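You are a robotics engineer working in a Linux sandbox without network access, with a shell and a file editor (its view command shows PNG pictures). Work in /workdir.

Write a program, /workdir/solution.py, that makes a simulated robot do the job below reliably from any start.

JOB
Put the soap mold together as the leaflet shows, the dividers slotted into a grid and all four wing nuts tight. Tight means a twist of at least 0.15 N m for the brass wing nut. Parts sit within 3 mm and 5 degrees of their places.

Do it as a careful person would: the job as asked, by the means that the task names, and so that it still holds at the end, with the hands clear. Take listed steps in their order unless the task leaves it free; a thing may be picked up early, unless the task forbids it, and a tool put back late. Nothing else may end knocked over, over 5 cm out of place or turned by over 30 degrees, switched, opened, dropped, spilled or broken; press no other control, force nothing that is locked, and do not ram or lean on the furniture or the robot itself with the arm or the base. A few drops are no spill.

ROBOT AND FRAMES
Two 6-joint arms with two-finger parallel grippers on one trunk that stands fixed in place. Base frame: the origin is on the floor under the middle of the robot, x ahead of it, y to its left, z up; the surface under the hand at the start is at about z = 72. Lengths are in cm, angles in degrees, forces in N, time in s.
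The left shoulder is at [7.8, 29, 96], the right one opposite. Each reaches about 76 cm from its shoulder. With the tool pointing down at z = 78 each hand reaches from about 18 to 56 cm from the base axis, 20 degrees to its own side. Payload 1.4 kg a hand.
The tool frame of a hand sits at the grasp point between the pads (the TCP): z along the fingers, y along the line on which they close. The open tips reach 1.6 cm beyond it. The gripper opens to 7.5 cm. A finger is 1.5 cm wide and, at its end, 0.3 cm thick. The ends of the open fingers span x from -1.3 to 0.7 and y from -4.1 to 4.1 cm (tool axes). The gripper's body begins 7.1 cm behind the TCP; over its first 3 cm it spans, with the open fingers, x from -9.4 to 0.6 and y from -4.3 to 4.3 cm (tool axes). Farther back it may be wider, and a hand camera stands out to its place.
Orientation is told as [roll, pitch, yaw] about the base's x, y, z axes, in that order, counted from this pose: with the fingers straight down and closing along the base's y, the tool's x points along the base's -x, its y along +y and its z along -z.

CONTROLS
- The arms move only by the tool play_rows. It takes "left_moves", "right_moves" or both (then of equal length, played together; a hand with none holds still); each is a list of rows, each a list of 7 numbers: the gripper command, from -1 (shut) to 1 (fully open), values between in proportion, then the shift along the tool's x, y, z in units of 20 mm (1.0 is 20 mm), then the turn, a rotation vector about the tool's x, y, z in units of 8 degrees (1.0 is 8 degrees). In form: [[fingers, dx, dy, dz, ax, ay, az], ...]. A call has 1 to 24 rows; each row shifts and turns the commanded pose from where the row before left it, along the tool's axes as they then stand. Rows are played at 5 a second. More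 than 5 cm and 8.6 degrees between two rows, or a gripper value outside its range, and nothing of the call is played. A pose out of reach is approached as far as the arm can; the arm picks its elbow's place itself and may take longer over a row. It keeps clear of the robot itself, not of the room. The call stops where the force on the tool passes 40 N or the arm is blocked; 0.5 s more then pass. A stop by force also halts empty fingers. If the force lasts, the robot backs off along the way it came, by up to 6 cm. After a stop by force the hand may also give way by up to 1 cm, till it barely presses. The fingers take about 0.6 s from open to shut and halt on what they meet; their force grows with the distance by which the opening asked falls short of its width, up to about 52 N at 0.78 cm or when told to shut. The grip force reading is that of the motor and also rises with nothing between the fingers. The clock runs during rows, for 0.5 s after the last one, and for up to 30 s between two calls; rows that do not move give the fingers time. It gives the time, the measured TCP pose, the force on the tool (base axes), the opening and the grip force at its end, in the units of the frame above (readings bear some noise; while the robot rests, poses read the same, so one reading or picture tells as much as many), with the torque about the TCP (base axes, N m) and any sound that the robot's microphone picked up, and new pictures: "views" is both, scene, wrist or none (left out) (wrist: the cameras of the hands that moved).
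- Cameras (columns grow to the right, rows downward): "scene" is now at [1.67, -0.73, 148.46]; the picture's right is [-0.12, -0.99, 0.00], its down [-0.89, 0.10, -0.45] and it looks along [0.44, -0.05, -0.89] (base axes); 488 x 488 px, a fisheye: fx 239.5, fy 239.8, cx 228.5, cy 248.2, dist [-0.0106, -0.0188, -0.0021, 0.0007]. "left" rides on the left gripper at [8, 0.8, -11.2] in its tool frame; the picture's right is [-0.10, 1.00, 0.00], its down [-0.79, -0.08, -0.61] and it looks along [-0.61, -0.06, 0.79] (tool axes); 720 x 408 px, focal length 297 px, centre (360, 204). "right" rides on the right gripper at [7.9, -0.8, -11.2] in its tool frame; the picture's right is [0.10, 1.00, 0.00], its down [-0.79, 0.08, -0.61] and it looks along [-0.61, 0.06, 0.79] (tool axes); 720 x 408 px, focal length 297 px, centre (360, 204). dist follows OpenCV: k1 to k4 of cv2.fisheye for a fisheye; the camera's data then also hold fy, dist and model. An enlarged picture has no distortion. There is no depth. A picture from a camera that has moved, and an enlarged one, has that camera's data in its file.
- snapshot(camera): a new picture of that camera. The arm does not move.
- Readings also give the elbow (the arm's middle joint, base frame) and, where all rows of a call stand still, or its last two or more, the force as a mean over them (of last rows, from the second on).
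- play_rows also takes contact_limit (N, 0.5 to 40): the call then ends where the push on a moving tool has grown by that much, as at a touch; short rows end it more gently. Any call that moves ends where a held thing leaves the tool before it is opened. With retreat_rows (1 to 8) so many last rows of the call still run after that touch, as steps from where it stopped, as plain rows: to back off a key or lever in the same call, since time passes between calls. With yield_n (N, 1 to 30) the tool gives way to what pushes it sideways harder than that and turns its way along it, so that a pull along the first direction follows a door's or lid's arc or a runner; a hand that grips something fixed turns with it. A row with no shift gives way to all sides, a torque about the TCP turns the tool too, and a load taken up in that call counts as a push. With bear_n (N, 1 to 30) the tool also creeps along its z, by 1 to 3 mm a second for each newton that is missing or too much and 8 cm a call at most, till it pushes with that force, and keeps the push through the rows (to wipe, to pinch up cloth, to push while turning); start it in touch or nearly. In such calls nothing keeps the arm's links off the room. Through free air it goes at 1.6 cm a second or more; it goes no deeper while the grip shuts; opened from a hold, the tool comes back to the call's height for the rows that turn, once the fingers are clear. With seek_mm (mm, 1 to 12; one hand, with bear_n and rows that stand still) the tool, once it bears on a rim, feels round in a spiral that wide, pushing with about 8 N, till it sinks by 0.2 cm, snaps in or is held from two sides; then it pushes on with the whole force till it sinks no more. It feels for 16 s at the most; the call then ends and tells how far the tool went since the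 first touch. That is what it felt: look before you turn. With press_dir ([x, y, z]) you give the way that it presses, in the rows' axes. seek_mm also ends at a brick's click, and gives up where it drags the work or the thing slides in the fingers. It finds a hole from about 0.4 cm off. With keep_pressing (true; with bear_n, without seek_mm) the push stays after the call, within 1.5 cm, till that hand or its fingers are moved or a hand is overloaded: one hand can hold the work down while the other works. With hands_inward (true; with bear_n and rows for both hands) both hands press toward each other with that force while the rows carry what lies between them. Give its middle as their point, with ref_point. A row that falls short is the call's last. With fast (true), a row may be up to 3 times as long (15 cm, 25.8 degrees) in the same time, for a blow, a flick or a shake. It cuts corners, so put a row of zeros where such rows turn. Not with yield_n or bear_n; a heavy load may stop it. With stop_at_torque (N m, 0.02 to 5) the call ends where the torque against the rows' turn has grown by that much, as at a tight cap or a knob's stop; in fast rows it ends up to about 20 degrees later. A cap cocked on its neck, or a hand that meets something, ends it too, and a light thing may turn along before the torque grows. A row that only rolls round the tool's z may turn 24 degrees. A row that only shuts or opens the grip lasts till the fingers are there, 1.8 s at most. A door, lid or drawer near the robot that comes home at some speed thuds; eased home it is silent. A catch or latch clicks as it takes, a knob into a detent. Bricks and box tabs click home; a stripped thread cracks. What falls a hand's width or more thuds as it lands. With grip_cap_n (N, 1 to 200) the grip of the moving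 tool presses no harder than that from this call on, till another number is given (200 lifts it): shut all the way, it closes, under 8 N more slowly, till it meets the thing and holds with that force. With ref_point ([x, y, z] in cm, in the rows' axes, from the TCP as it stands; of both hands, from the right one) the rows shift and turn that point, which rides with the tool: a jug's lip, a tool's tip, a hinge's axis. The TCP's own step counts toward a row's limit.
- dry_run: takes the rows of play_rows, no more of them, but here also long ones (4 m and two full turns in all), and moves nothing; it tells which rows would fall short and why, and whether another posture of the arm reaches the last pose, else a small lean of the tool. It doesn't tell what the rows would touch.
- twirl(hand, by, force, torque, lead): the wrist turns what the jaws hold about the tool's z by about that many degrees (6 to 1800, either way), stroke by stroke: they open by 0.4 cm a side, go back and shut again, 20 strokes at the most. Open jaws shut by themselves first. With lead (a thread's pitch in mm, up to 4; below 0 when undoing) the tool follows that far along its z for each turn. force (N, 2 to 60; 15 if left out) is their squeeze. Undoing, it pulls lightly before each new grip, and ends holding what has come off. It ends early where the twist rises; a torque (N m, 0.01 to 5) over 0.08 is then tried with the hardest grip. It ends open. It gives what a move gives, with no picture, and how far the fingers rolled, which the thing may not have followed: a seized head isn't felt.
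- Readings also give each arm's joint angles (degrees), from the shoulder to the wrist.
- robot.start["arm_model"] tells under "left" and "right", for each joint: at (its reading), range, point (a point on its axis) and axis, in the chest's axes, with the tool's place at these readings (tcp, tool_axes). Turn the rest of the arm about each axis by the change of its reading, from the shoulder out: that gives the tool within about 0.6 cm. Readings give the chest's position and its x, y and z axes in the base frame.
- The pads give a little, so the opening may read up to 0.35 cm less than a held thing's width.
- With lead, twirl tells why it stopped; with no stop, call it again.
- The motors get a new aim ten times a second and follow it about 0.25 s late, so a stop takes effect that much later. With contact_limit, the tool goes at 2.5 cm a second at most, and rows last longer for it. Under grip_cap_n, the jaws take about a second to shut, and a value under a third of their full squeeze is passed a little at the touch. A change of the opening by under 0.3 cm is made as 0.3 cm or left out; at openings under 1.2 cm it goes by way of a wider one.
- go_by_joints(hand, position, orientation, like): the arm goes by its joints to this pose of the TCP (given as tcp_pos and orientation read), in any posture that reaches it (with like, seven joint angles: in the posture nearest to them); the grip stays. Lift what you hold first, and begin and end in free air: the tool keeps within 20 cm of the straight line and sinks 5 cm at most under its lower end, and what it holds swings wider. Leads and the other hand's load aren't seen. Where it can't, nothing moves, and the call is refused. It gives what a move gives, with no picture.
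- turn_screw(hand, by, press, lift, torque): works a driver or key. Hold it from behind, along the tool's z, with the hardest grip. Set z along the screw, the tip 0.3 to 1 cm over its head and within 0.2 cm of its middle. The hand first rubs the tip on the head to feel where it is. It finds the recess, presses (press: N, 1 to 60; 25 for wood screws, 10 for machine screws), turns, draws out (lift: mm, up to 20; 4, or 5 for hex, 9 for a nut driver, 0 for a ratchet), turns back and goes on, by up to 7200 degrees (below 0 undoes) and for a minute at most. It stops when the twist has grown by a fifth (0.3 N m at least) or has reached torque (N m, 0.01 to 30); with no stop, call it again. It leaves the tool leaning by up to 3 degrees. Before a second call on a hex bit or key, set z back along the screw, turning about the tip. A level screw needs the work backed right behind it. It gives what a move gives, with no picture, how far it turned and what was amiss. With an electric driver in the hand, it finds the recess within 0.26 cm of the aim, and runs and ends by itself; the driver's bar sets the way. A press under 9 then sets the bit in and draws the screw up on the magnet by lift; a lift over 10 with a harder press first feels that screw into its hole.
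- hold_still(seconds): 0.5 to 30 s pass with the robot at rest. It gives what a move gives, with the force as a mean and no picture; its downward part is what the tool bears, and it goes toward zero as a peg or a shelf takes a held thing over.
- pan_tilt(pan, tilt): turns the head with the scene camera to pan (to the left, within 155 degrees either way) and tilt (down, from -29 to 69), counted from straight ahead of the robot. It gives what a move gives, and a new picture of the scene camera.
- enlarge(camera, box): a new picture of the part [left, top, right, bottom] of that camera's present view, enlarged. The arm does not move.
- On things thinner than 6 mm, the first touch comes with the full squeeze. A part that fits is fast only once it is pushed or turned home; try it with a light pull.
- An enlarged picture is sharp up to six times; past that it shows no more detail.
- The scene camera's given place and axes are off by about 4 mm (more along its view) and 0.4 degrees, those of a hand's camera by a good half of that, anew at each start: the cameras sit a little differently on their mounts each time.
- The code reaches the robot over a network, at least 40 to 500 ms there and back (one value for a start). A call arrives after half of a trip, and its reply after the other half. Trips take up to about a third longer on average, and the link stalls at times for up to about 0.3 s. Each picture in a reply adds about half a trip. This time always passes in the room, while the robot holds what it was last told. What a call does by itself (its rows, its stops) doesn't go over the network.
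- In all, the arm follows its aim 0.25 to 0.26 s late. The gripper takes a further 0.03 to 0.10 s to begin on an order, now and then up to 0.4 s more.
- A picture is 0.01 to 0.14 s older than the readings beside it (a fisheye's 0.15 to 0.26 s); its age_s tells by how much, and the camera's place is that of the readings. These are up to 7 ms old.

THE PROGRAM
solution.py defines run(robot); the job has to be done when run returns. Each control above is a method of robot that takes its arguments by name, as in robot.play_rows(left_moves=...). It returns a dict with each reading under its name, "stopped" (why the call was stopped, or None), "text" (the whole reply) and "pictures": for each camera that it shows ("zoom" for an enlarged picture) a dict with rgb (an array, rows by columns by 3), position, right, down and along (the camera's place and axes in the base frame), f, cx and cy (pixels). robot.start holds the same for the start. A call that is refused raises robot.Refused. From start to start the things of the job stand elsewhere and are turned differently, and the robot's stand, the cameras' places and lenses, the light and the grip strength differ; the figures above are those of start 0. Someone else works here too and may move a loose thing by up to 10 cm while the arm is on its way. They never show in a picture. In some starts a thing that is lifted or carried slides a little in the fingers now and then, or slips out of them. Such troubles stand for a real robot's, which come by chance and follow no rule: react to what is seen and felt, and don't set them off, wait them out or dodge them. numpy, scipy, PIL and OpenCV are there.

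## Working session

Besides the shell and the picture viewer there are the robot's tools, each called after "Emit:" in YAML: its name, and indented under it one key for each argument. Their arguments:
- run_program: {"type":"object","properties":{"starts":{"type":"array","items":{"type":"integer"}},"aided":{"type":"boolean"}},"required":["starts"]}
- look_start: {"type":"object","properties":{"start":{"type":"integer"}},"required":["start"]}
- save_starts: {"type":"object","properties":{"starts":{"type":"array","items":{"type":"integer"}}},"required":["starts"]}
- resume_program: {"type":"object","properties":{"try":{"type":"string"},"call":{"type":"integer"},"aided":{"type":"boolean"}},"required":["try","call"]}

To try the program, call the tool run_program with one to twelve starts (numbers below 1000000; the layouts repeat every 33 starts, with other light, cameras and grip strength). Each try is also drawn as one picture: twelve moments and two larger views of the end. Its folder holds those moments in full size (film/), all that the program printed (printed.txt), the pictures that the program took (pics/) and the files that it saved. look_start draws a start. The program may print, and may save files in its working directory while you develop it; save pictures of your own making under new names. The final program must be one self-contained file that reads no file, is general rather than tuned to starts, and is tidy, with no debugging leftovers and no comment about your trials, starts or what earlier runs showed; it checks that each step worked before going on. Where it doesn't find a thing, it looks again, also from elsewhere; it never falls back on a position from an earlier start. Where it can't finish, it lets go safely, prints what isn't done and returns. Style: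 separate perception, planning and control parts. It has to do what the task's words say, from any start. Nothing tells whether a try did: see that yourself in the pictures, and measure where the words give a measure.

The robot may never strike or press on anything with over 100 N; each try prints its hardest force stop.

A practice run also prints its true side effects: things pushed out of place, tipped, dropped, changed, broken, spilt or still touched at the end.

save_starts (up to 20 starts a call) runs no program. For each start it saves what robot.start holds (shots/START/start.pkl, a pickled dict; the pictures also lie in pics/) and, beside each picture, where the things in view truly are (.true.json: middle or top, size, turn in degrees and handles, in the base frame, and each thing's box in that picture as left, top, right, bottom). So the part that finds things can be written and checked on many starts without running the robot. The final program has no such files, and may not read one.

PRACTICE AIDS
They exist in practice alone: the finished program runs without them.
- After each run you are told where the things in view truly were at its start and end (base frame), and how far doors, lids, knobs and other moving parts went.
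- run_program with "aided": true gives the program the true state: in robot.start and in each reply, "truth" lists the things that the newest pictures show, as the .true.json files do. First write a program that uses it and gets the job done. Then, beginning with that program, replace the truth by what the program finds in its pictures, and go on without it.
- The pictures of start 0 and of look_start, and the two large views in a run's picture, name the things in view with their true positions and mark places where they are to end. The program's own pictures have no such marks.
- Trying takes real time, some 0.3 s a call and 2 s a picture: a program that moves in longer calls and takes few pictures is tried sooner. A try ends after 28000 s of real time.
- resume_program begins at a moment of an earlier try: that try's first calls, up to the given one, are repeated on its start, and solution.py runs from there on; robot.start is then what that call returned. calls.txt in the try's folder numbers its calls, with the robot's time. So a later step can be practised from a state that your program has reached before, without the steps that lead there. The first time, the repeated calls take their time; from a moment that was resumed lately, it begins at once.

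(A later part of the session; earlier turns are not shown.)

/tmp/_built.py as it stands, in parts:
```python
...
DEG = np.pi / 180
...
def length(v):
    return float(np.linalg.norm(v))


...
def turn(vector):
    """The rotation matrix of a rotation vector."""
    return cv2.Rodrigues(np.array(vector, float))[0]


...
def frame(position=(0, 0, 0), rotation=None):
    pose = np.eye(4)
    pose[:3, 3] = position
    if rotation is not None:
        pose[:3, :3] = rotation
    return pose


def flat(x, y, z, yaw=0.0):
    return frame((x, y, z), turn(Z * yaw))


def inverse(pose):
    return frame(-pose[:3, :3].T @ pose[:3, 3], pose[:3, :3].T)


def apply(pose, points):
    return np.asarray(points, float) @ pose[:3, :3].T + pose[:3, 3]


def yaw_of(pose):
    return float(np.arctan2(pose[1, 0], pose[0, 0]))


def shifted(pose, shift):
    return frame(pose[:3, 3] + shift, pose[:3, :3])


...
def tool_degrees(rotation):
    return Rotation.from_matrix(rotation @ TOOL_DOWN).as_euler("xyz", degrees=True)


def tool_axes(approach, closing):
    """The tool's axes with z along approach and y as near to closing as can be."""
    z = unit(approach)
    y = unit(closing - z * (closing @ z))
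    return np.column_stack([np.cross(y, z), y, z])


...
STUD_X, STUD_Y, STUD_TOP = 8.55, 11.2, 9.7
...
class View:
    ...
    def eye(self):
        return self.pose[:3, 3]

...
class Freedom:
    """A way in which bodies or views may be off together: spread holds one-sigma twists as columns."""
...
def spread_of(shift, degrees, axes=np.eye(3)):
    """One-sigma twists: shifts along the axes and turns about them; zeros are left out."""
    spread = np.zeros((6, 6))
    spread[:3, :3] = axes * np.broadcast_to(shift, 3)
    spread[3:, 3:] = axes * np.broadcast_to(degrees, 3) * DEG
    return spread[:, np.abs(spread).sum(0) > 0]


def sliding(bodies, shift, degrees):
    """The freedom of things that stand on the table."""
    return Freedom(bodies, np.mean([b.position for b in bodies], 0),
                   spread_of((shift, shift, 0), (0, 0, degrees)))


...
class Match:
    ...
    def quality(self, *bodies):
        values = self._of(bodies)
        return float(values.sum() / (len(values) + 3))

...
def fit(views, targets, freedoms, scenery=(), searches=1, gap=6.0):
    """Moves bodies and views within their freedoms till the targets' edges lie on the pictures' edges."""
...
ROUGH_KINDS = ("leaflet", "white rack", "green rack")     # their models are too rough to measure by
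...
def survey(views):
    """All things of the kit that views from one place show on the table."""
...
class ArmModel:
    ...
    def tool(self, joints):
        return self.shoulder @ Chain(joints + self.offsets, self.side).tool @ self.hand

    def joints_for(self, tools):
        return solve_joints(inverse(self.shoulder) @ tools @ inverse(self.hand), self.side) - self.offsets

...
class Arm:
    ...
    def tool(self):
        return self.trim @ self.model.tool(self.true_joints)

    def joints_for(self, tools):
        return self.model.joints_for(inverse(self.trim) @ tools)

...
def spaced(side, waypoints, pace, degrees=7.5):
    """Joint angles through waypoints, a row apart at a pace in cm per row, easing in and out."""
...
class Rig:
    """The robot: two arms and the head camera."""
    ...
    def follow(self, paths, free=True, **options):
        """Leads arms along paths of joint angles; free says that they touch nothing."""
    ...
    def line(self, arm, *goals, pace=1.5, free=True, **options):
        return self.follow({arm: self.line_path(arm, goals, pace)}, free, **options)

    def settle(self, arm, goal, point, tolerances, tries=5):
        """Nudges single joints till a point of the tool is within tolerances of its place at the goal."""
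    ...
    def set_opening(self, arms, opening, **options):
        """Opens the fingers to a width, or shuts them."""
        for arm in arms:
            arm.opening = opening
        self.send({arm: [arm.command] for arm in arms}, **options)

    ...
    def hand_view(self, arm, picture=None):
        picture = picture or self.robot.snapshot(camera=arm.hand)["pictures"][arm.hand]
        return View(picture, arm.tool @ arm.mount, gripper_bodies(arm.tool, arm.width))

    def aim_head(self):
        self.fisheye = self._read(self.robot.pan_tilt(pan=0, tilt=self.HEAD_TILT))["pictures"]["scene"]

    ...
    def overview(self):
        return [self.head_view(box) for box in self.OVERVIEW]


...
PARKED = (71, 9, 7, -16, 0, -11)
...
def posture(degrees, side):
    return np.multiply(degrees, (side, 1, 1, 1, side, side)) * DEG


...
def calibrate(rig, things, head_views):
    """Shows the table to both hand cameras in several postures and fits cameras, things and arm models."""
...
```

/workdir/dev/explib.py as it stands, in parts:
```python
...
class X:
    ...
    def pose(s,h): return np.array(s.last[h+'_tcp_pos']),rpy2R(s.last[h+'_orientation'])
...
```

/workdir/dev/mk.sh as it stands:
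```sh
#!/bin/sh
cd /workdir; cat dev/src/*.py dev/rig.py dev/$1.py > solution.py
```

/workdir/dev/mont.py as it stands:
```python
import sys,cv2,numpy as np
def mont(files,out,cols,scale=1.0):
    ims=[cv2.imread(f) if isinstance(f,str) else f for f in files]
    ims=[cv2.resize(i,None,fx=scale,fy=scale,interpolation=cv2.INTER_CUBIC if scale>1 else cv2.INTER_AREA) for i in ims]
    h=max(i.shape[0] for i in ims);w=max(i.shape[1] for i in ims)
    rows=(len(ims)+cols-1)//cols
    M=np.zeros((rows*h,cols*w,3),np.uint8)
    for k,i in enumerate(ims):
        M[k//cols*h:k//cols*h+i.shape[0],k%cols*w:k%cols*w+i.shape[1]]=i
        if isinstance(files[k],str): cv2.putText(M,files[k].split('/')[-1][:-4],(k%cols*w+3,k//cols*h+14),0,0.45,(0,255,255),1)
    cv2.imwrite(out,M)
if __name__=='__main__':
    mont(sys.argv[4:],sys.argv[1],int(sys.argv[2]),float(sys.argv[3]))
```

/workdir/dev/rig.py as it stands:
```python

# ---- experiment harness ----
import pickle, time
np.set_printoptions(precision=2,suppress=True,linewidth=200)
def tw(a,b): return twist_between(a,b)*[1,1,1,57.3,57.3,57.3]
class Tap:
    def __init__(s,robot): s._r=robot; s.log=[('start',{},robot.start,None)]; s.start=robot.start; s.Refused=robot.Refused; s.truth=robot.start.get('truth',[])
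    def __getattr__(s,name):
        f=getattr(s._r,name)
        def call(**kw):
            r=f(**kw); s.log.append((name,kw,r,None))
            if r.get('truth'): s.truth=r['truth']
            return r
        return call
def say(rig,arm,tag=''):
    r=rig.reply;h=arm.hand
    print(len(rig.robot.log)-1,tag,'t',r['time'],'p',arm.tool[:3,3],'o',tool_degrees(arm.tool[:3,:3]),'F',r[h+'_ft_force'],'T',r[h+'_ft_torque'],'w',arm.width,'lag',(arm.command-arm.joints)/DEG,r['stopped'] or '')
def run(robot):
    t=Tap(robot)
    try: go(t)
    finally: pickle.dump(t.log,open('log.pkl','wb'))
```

View /tmp/m.png

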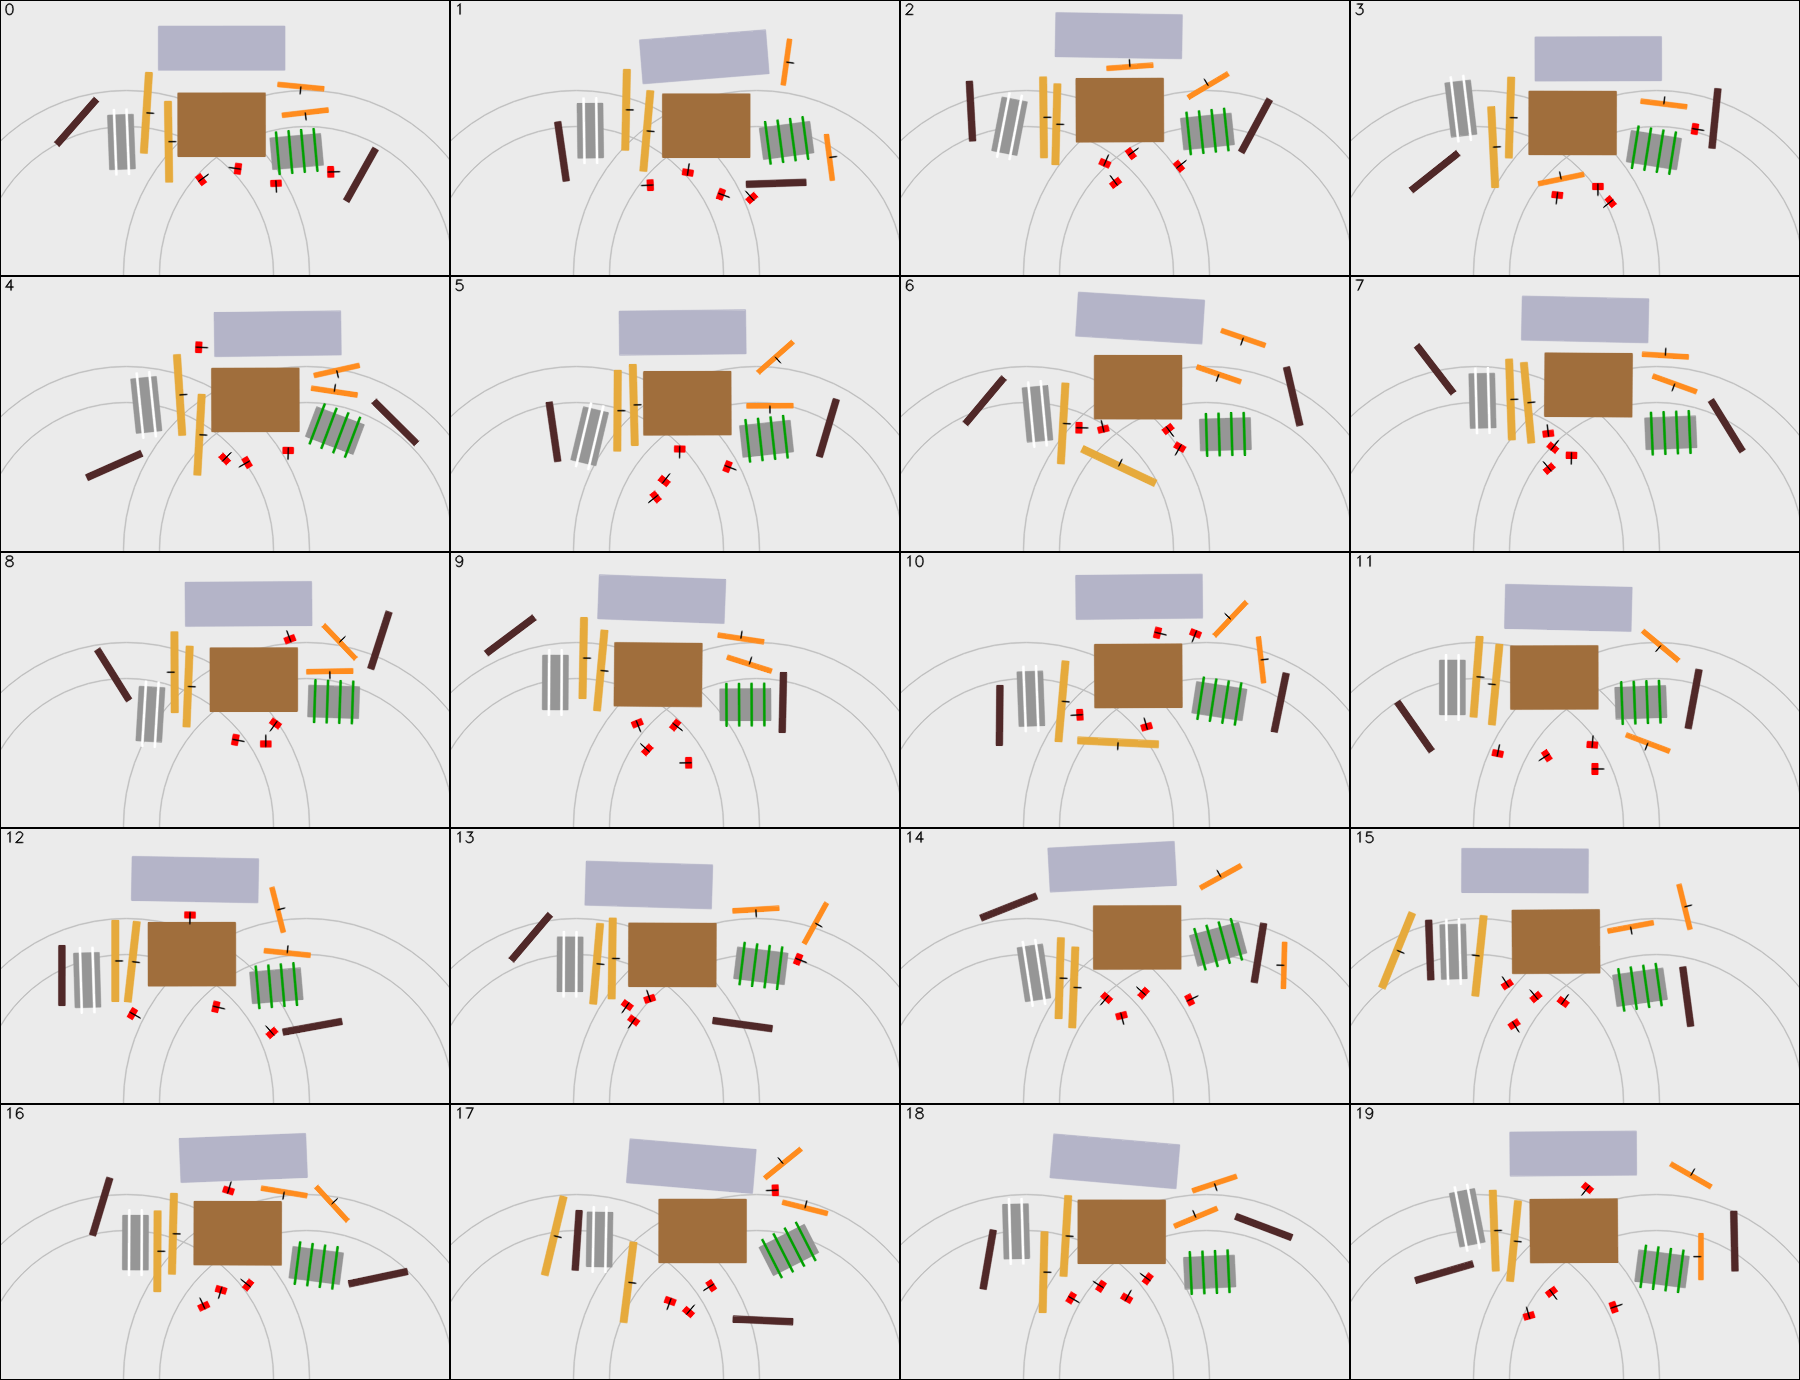

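```bash
cd /workdir; cat > dev/e11.py <<'E'
def joint_move(rig,arm,goal,pace=3):
    arm.trim=np.eye(4)
    rig.follow({arm:spaced(arm.side,[arm.joints,arm.joints_for(goal)],pace)})
def look(rig,arm,things,body,shift=.3,deg=3):
    v=rig.hand_view(arm);T=[b for b in things if b.kind not in ROUGH_KINDS]
    m=fit([v],T,[Freedom([v],arm.tool[:3,3],spread_of(.3,.6)),sliding([body],shift,deg)],things)
    arm.trim=v.pose@inverse(arm.mount)@inverse(arm.model.tool(arm.true_joints))
    print('look',round(m.quality(),2),round(m.quality(body),2),body.position,yaw_of(body.pose)/DEG)
def tr(robot,key):
    for t in robot.truth:
        if key in t['name']: print('   truth',t['name'],t['centre'],t['yaw'],t['tilt'])
def nut_tool(nut,approach,closing,low):
    R=tool_axes(approach,closing);c=apply(nut.pose,(0,0,1.2))
    tip=np.array([(-.52,0,1.55),(.7,0,1.55)])@R.T
    g=frame(c-R@np.array([0,0,.9]),R)
    g[2,3]=low-tip[:,2].min()
    return g
def go(robot):
    rig=Rig(robot)
    rig.follow({a:spaced(a.side,[a.joints,posture(PARKED,a.side)],3.5) for a in rig.arms})
    rig.aim_head();V=rig.overview();things=survey(V)
    calibrate(rig,things,V)
    L,R=rig.arms;base=things[0]
    rig.follow({R:spaced(-1,[R.joints,posture(PARKED,-1)],3.5)})
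    nut=min([b for b in things if b.kind=='nut'],key=lambda b:length(b.position-(36.9,5,72.7)))
    def pick(approach,closing,low=0.0):
        g=nut_tool(nut,approach,closing,low)
        L.opening=5.0
        joint_move(rig,L,shifted(g,-g[:3,2]*3+Z*8));rig.line(L,shifted(g,-g[:3,2]*3))
        look(rig,L,things,nut,.3,8)
        g=nut_tool(nut,approach,closing,low)
        rig.line(L,shifted(g,Z*.5),pace=1);rig.settle(L,shifted(g,Z*.5),L.tool[:3,3],[.08,.08,.15,1*DEG,1*DEG,1*DEG])
        rig.line(L,g,pace=.5,free=False);say(rig,L,'down');print(tw(L.tool,g))
        rig.set_opening([L],0,grip_cap_n=20,views='wrist');say(rig,L,'shut');tr(robot,'nut')
        hold=inverse(L.tool)@nut.pose
        rig.line(L,shifted(L.tool,Z*4),views='wrist');say(rig,L,'up');tr(robot,'nut')
        return hold
    a=nut.pose[:3,2];c=nut.pose[:3,0]*np.sign(nut.pose[1,0])
    print('axis',a,c)
    # move + turn: wings toward the left shoulder
    hold=pick(-Z,c*np.sign(c@np.array([.5,.85,0])))
    want=frame((30,28,72.75),turn(Z*(np.pi-np.arctan2(a[1],a[0])))@nut.pose[:3,:3])
    g=want@inverse(hold);print('q',L.joints_for(g)/DEG)
    joint_move(rig,L,shifted(g,Z*8));rig.line(L,shifted(g,Z*1));rig.line(L,shifted(g,-Z*.1),pace=.5,free=False)
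    rig.set_opening([L],5,views='wrist');say(rig,L,'open');nut.pose=want
    rig.line(L,shifted(L.tool,Z*4),views='wrist');tr(robot,'nut')
    a=nut.pose[:3,2]
    hold=pick(-Z*np.cos(42*DEG)-a*np.sin(42*DEG),Y)
    want=frame((32,28,72.15),turn(Y*-12*DEG)@turn(Z*np.pi/2*np.sign(nut.pose[1,0])))
    g=want@inverse(hold);print('q',L.joints_for(g)/DEG,tool_degrees(g[:3,:3]))
    joint_move(rig,L,shifted(g,Z*4));rig.line(L,shifted(g,Z*1),views='wrist');rig.line(L,shifted(g,-Z*.3),pace=.5,free=False,views='wrist');say(rig,L,'set');tr(robot,'nut')
    rig.set_opening([L],5,views='wrist');say(rig,L,'open');nut.pose=flat(*want[:2,3],72,yaw_of(want))
    rig.line(L,shifted(L.tool,Z*4),views='wrist');tr(robot,'nut')
    hold=pick(-Z,Y,low=.3)
    stud=apply(base.pose,(-STUD_X,STUD_Y,STUD_TOP))
    g=frame(stud,turn(Z*70*DEG)@nut.pose[:3,:3])@inverse(hold)
    joint_move(rig,L,shifted(L.tool,Z*10));joint_move(rig,L,shifted(g,Z*4));rig.line(L,shifted(g,Z*.6))
    look(rig,L,things,base,.1,.2)
    robot.enlarge(camera='left',box=[260,130,460,330])
    pickle.dump(dict(things=[(b.kind,b.pose) for b in things],hold=hold,arms=[{k:v for k,v in a.__dict__.items() if k!='model'}|{'m':a.model.__dict__} for a in rig.arms],head=rig.head_error),open('state.pkl','wb'))
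E
sh dev/mk.sh e11; python3 - <<'E'
import numpy as np
print(np.cos(np.radians(42)))
E
```

```text
0.7431448254773942
```

Emit:
run_program:
  starts: [0]
  aided: true

```text
start 0: the program crashed; ended at 50 s after 14 calls; force stops 0; side effects: none; picture: runs/015_start0/film.png
truly, at the start (base frame, cm): long mold wall middle [49.6, 15.8, 74.5], turned 1.0 degrees; short mold wall middle [59.3, -30.0, 74.5], turned -83.0 degrees; dark clamp bar middle [38.5, -48.8, 72.6], turned -29.0 degrees; long mold wall middle [59.3, 23.2, 74.5], turned -4.0 degrees; short mold wall middle [68.0, -28.6, 74.5], turned -96.0 degrees; dark clamp bar middle [56.3, 46.7, 72.6], turned 139.0 degrees; long white divider middle [49.4, 33.7, 75.0], turned 2.0 degrees; long white divider middle [49.5, 29.5, 75.0], turned 2.0 degrees; short green divider middle [45.6, -20.9, 75.0], turned 5.0 degrees; short green divider middle [46.0, -25.1, 75.0], turned 5.0 degrees; short green divider middle [46.4, -29.3, 75.0], turned 5.0 degrees; short green divider middle [46.8, -33.5, 75.0], turned 5.0 degrees; brass wing nut middle [40.3, -7.5, 72.7], turned 163.0 degrees; brass wing nut middle [35.6, -20.3, 72.7], turned -95.0 degrees; brass wing nut middle [36.9, 5.0, 72.7], turned 28.0 degrees; brass wing nut middle [39.4, -38.6, 72.7], turned 1.0 degrees
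truly, at the end (base frame, cm): long mold wall middle [49.6, 15.8, 74.5], turned 1.0 degrees; short mold wall middle [59.3, -30.0, 74.5], turned -83.0 degrees; dark clamp bar middle [38.5, -48.8, 72.6], turned -29.0 degrees; long mold wall middle [59.3, 23.2, 74.5], turned -4.0 degrees; short mold wall middle [68.0, -28.6, 74.5], turned -96.0 degrees; dark clamp bar middle [56.3, 46.7, 72.6], turned 139.0 degrees; long white divider middle [49.4, 33.7, 75.0], turned 2.0 degrees; long white divider middle [49.5, 29.5, 75.0], turned 2.0 degrees; short green divider middle [45.6, -20.9, 75.0], turned 5.0 degrees; short green divider middle [46.0, -25.1, 75.0], turned 5.0 degrees; short green divider middle [46.4, -29.3, 75.0], turned 5.0 degrees; short green divider middle [46.8, -33.5, 75.0], turned 5.0 degrees; brass wing nut middle [40.3, -7.5, 72.7], turned 163.0 degrees; brass wing nut middle [35.6, -20.3, 72.7], turned -95.0 degrees; brass wing nut middle [36.9, 5.0, 72.7], turned 28.0 degrees; brass wing nut middle [39.4, -38.6, 72.7], turned 1.0 degrees
axis [ 0.51 -0.86  0.  ] [0.86 0.51 0.  ]
Traceback (most recent call last):
  File "solution.py", line 1246, in run
    try: go(t)
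         ~~^^^
  File "solution.py", line 1288, in go
    hold=pick(-Z,c*np.sign(c@np.array([.5,.85,0])))
  File "solution.py", line 1276, in pick
    joint_move(rig,L,shifted(g,-g[:3,2]*3+Z*8));rig.line(L,shifted(g,-g[:3,2]*3))
    ~~~~~~~~~~^^^^^^^^^^^^^^^^^^^^^^^^^^^^^^^^^
  File "solution.py", line 1250, in joint_move
    rig.follow({arm:spaced(arm.side,[arm.joints,arm.joints_for(goal)],pace)})
                    ~~~~~~^^^^^^^^^^^^^^^^^^^^^^^^^^^^^^^^^^^^^^^^^^^^^^^^^
  File "solution.py", line 1061, in spaced
    raise Trouble("a path leaves the arm's reach")
<run_path>.Trouble: a path leaves the arm's reach
```

```bash
cd /workdir; sed -i 's/g\[2,3\]=low-tip/g[2,3]=TABLE_Z+low-tip/' dev/e11.py; sh dev/mk.sh e11
```

```text
(no output)
```

Emit:
run_program:
  starts: [0]
  aided: true

```text
start 0: the program crashed; ended at 66 s after 24 calls; force stops 0; side effects: none; picture: runs/016_start0/film.png
truly, at the start (base frame, cm): long mold wall middle [49.6, 15.8, 74.5], turned 1.0 degrees; short mold wall middle [59.3, -30.0, 74.5], turned -83.0 degrees; dark clamp bar middle [38.5, -48.8, 72.6], turned -29.0 degrees; long mold wall middle [59.3, 23.2, 74.5], turned -4.0 degrees; short mold wall middle [68.0, -28.6, 74.5], turned -96.0 degrees; dark clamp bar middle [56.3, 46.7, 72.6], turned 139.0 degrees; long white divider middle [49.4, 33.7, 75.0], turned 2.0 degrees; long white divider middle [49.5, 29.5, 75.0], turned 2.0 degrees; short green divider middle [45.6, -20.9, 75.0], turned 5.0 degrees; short green divider middle [46.0, -25.1, 75.0], turned 5.0 degrees; short green divider middle [46.4, -29.3, 75.0], turned 5.0 degrees; short green divider middle [46.8, -33.5, 75.0], turned 5.0 degrees; brass wing nut middle [40.3,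 -7.5, 72.7], turned 163.0 degrees; brass wing nut middle [35.6, -20.3, 72.7], turned -95.0 degrees; brass wing nut middle [36.9, 5.0, 72.7], turned 28.0 degrees; brass wing nut middle [39.4, -38.6, 72.7], turned 1.0 degrees
truly, at the end (base frame, cm): long mold wall middle [49.6, 15.8, 74.5], turned 1.0 degrees; short mold wall middle [59.3, -30.0, 74.5], turned -83.0 degrees; dark clamp bar middle [38.5, -48.8, 72.6], turned -29.0 degrees; long mold wall middle [59.3, 23.2, 74.5], turned -4.0 degrees; short mold wall middle [68.0, -28.6, 74.5], turned -96.0 degrees; long white divider middle [49.4, 33.7, 75.0], turned 2.0 degrees; short green divider middle [45.6, -20.9, 75.0], turned 5.0 degrees; short green divider middle [46.0, -25.1, 75.0], turned 5.0 degrees; short green divider middle [46.4, -29.3, 75.0], turned 5.0 degrees; short green divider middle [46.8, -33.5, 75.0], turned 5.0 degrees; brass wing nut middle [40.3, -7.5, 72.7], turned 163.0 degrees; brass wing nut middle [35.6, -20.3, 72.7], turned -95.0 degrees; brass wing nut middle [39.4, -38.6, 72.7], turned 1.0 degrees; narrow divider holder middle [49.5, 31.6, 73.0], turned -88.0 degrees; soap mold base middle [55.0, -2.0, 76.8], turned -90.0 degrees
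axis [ 0.49 -0.87  0.  ] [0.87 0.49 0.  ]
look 0.46 0.0 [36.82  6.08 72.74] 29.41633338170027
19 down t 56.5 p [37.46  4.96 73.87] o [  0.14  -0.15 -60.47] F [0.0, -0.2, 3.8] T [-0.11, 0.07, 0.04] w 4.99 lag [-0.1   0.88  0.3  -0.52  0.13 -0.44] 
[-0.06  0.07 -0.32  0.06  0.2  -0.12]
20 shut t 59.7 p [37.29  4.93 73.84] o [ -0.32  -0.08 -60.6 ] F [-0.6, 1.6, 2.1] T [-0.09, 0.04, 0.03] w 0.0 lag [-0.05  0.87  0.22 -0.77  0.69 -0.34] 
   truth brass wing nut [40.3, -7.5, 72.7] 163.0 90
   truth brass wing nut [35.6, -20.3, 72.7] -95.0 90
   truth brass wing nut [33.9, 12.9, 72.7] 24.0 90
   truth brass wing nut [39.4, -38.6, 72.7] 1.0 90
21 up t 61.1 p [37.03  5.14 77.47] o [ -0.42   0.35 -60.62] F [1.9, -0.9, -1.7] T [-0.09, -0.01, -0.01] w 0.0 lag [ 0.08 -0.6  -0.4   0.56  0.27 -0.1 ] 
   truth brass wing nut [40.3, -7.5, 72.7] 163.0 90
   truth brass wing nut [35.6, -20.3, 72.7] -95.0 90
   truth brass wing nut [33.9, 12.9, 72.7] 24.0 90
   truth brass wing nut [39.4, -38.6, 72.7] 1.0 90
q [  -8.51   19.37   65.26  -83.97    1.46 -177.8 ]
Traceback (most recent call last):
  File "solution.py", line 1246, in run
    try: go(t)
         ~~^^^
  File "solution.py", line 1291, in go
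    joint_move(rig,L,shifted(g,Z*8));rig.line(L,shifted(g,Z*1));rig.line(L,shifted(g,-Z*.1),pace=.5,free=False)
                                                                ~~~~~~~~^^^^^^^^^^^^^^^^^^^^^^^^^^^^^^^^^^^^^^^
  File "solution.py", line 1126, in line
    return self.follow({arm: self.line_path(arm, goals, pace)}, free, **options)
           ~~~~~~~~~~~^^^^^^^^^^^^^^^^^^^^^^^^^^^^^^^^^^^^^^^^^^^^^^^^^^^^^^^^^^
  File "solution.py", line 1110, in follow
    done = self.send({arm: arm.commands_along(path) for arm, path in paths.items()}, **options)
  File "solution.py", line 1101, in send
    if self._read(self.robot.play_rows(**moves, **options))["stopped"]:
                  ~~~~~~~~~~~~~~~~~~~~^^^^^^^^^^^^^^^^^^^^
  File "solution.py", line 1237, in call
    r=f(**kw); s.log.append((name,kw,r,None))
Refused: row 1 steps farther than a row can; nothing moved
```

```bash
cd /workdir; python3 dev/mont.py /tmp/m.png 2 1.0 $(ls runs/016_start0/pics/*_left.png | tail -4); ls runs/016_start0/pics/ | tail -8; python3 - <<'E'
import pickle
L=pickle.load(open('/workdir/runs/016_start0/log.pkl','rb'))
for i in (19,20,23): print(L[i][0],L[i][2]['text'][:900]);print()
E
```

```text
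017_right.json
017_right.png
022_left.json
022_left.png
026_left.json
026_left.png
027_left.json
027_left.png
play_rows time: 56.5
left_tcp_pos: [37.71, 4.64, 73.79]
left_orientation: [0.9, 1.1, -66.9]
left_ft_force: [0.0, -0.2, 3.8]
left_ft_torque: [-0.11, 0.07, 0.04]
left_grip_width: 4.99
left_gripper_force: 0.1
left_joint angles: [41.8, 54.5, 0.0, 81.8, 44.2, 91.2, -25.0]
left_elbow: [23.48, 14.31, 111.29]
right_tcp_pos: [13.97, -55.84, 96.85]
right_orientation: [0.3, -0.1, -60.2]
right_ft_force: [1.0, -1.4, -0.5]
right_ft_torque: [-0.03, 0.07, -0.06]
right_grip_width: 7.5
right_gripper_force: 0.1
right_joint angles: [-71.3, 9.0, 0.0, 97.5, 73.5, 89.7, -11.1]
right_elbow: [8.0, -35.78, 122.1]
left joints allow a turn about the tool's z of: [90.0, -150.0]
chest position: [0.0, -0.0, 96.0]
chest axes: [[1.0, 0.0, 0.0001], [0.0, 1.0, 0.0], [-0.0001, 0.0, 1.0]]
head pan, tilt: [0.0, 58.0]

play_rows time: 59.7
left_tcp_pos: [37.46, 4.6, 73.76]
left_orientation: [0.3, 1.1, -67.1]
left_ft_force: [-0.6, 1.6, 2.1]
left_mean force: [-1.06, 0.54, 3.13]
left_ft_torque: [-0.09, 0.04, 0.03]
left_grip_width: 0.0
left_gripper_force: 26.2
left_joint angles: [41.9, 54.6, 0.0, 81.9, 44.5, 90.8, -25.1]
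left_elbow: [23.48, 14.31, 111.29]
right_tcp_pos: [13.97, -55.84, 96.86]
right_orientation: [0.3, -0.2, -60.2]
right_ft_force: [1.1, -0.5, -0.5]
right_mean force: [0.77, -1.07, -0.7]
right_ft_torque: [-0.04, 0.03, 0.02]
right_grip_width: 7.5
right_gripper_force: 0.0
right_joint angles: [-71.3, 9.0, 0.0, 97.5, 73.5, 89.7, -11.1]
right_elbow: [8.0, -35.78, 122.1]
left joints allow a turn about the tool's z of: [90.0, -150.0]
chest position: [0.0, -0.0, 96.0]
chest axes: [[1.0, 0.0, 0.0], [0.0, 1.0, 0.0], [0.0, 0.0, 1.0]]
head pan, tilt: [0.0, 58.0]

play_rows time: 65.5
left_tcp_pos: [36.73, 21.73, 81.35]
left_orientation: [-1.2, 1.0, -140.3]
left_ft_force: [1.5, -0.3, 1.2]
left_ft_torque: [0.0, 0.05, 0.05]
left_grip_width: 0.0
left_gripper_force: 25.9
left_joint angles: [22.9, 17.9, 0.0, 124.7, 38.0, 91.5, -117.4]
left_elbow: [15.31, 26.11, 121.09]
left hand out of reach, approached as far as the arm can: row 3 (row 3: joint 6 at its end (1 is at the shoulder); short by 1.4 cm and 5.0 degrees)
right_tcp_pos: [13.97, -55.85, 96.88]
right_orientation: [0.3, -0.2, -60.2]
right_ft_force: [-0.2, -1.4, -1.3]
right_ft_torque: [-0.06, 0.03, 0.0]
right_grip_width: 7.5
right_gripper_force: 0.1
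right_joint angles: [-71.3, 8.9, 0.0, 97.4, 73.5, 89.6, -11.1]
right_elbow: [8.0, -35.78, 122.1]
left joints allow a turn about the tool's z of: [0.0, -250.0]
chest position: [0.0, -0.0, 96.0]
chest axes: [[1.0, 0.0, 0.0], [0.0, 1.0, 0.0], [0.0, 0.0, 1.0]]
head 
```

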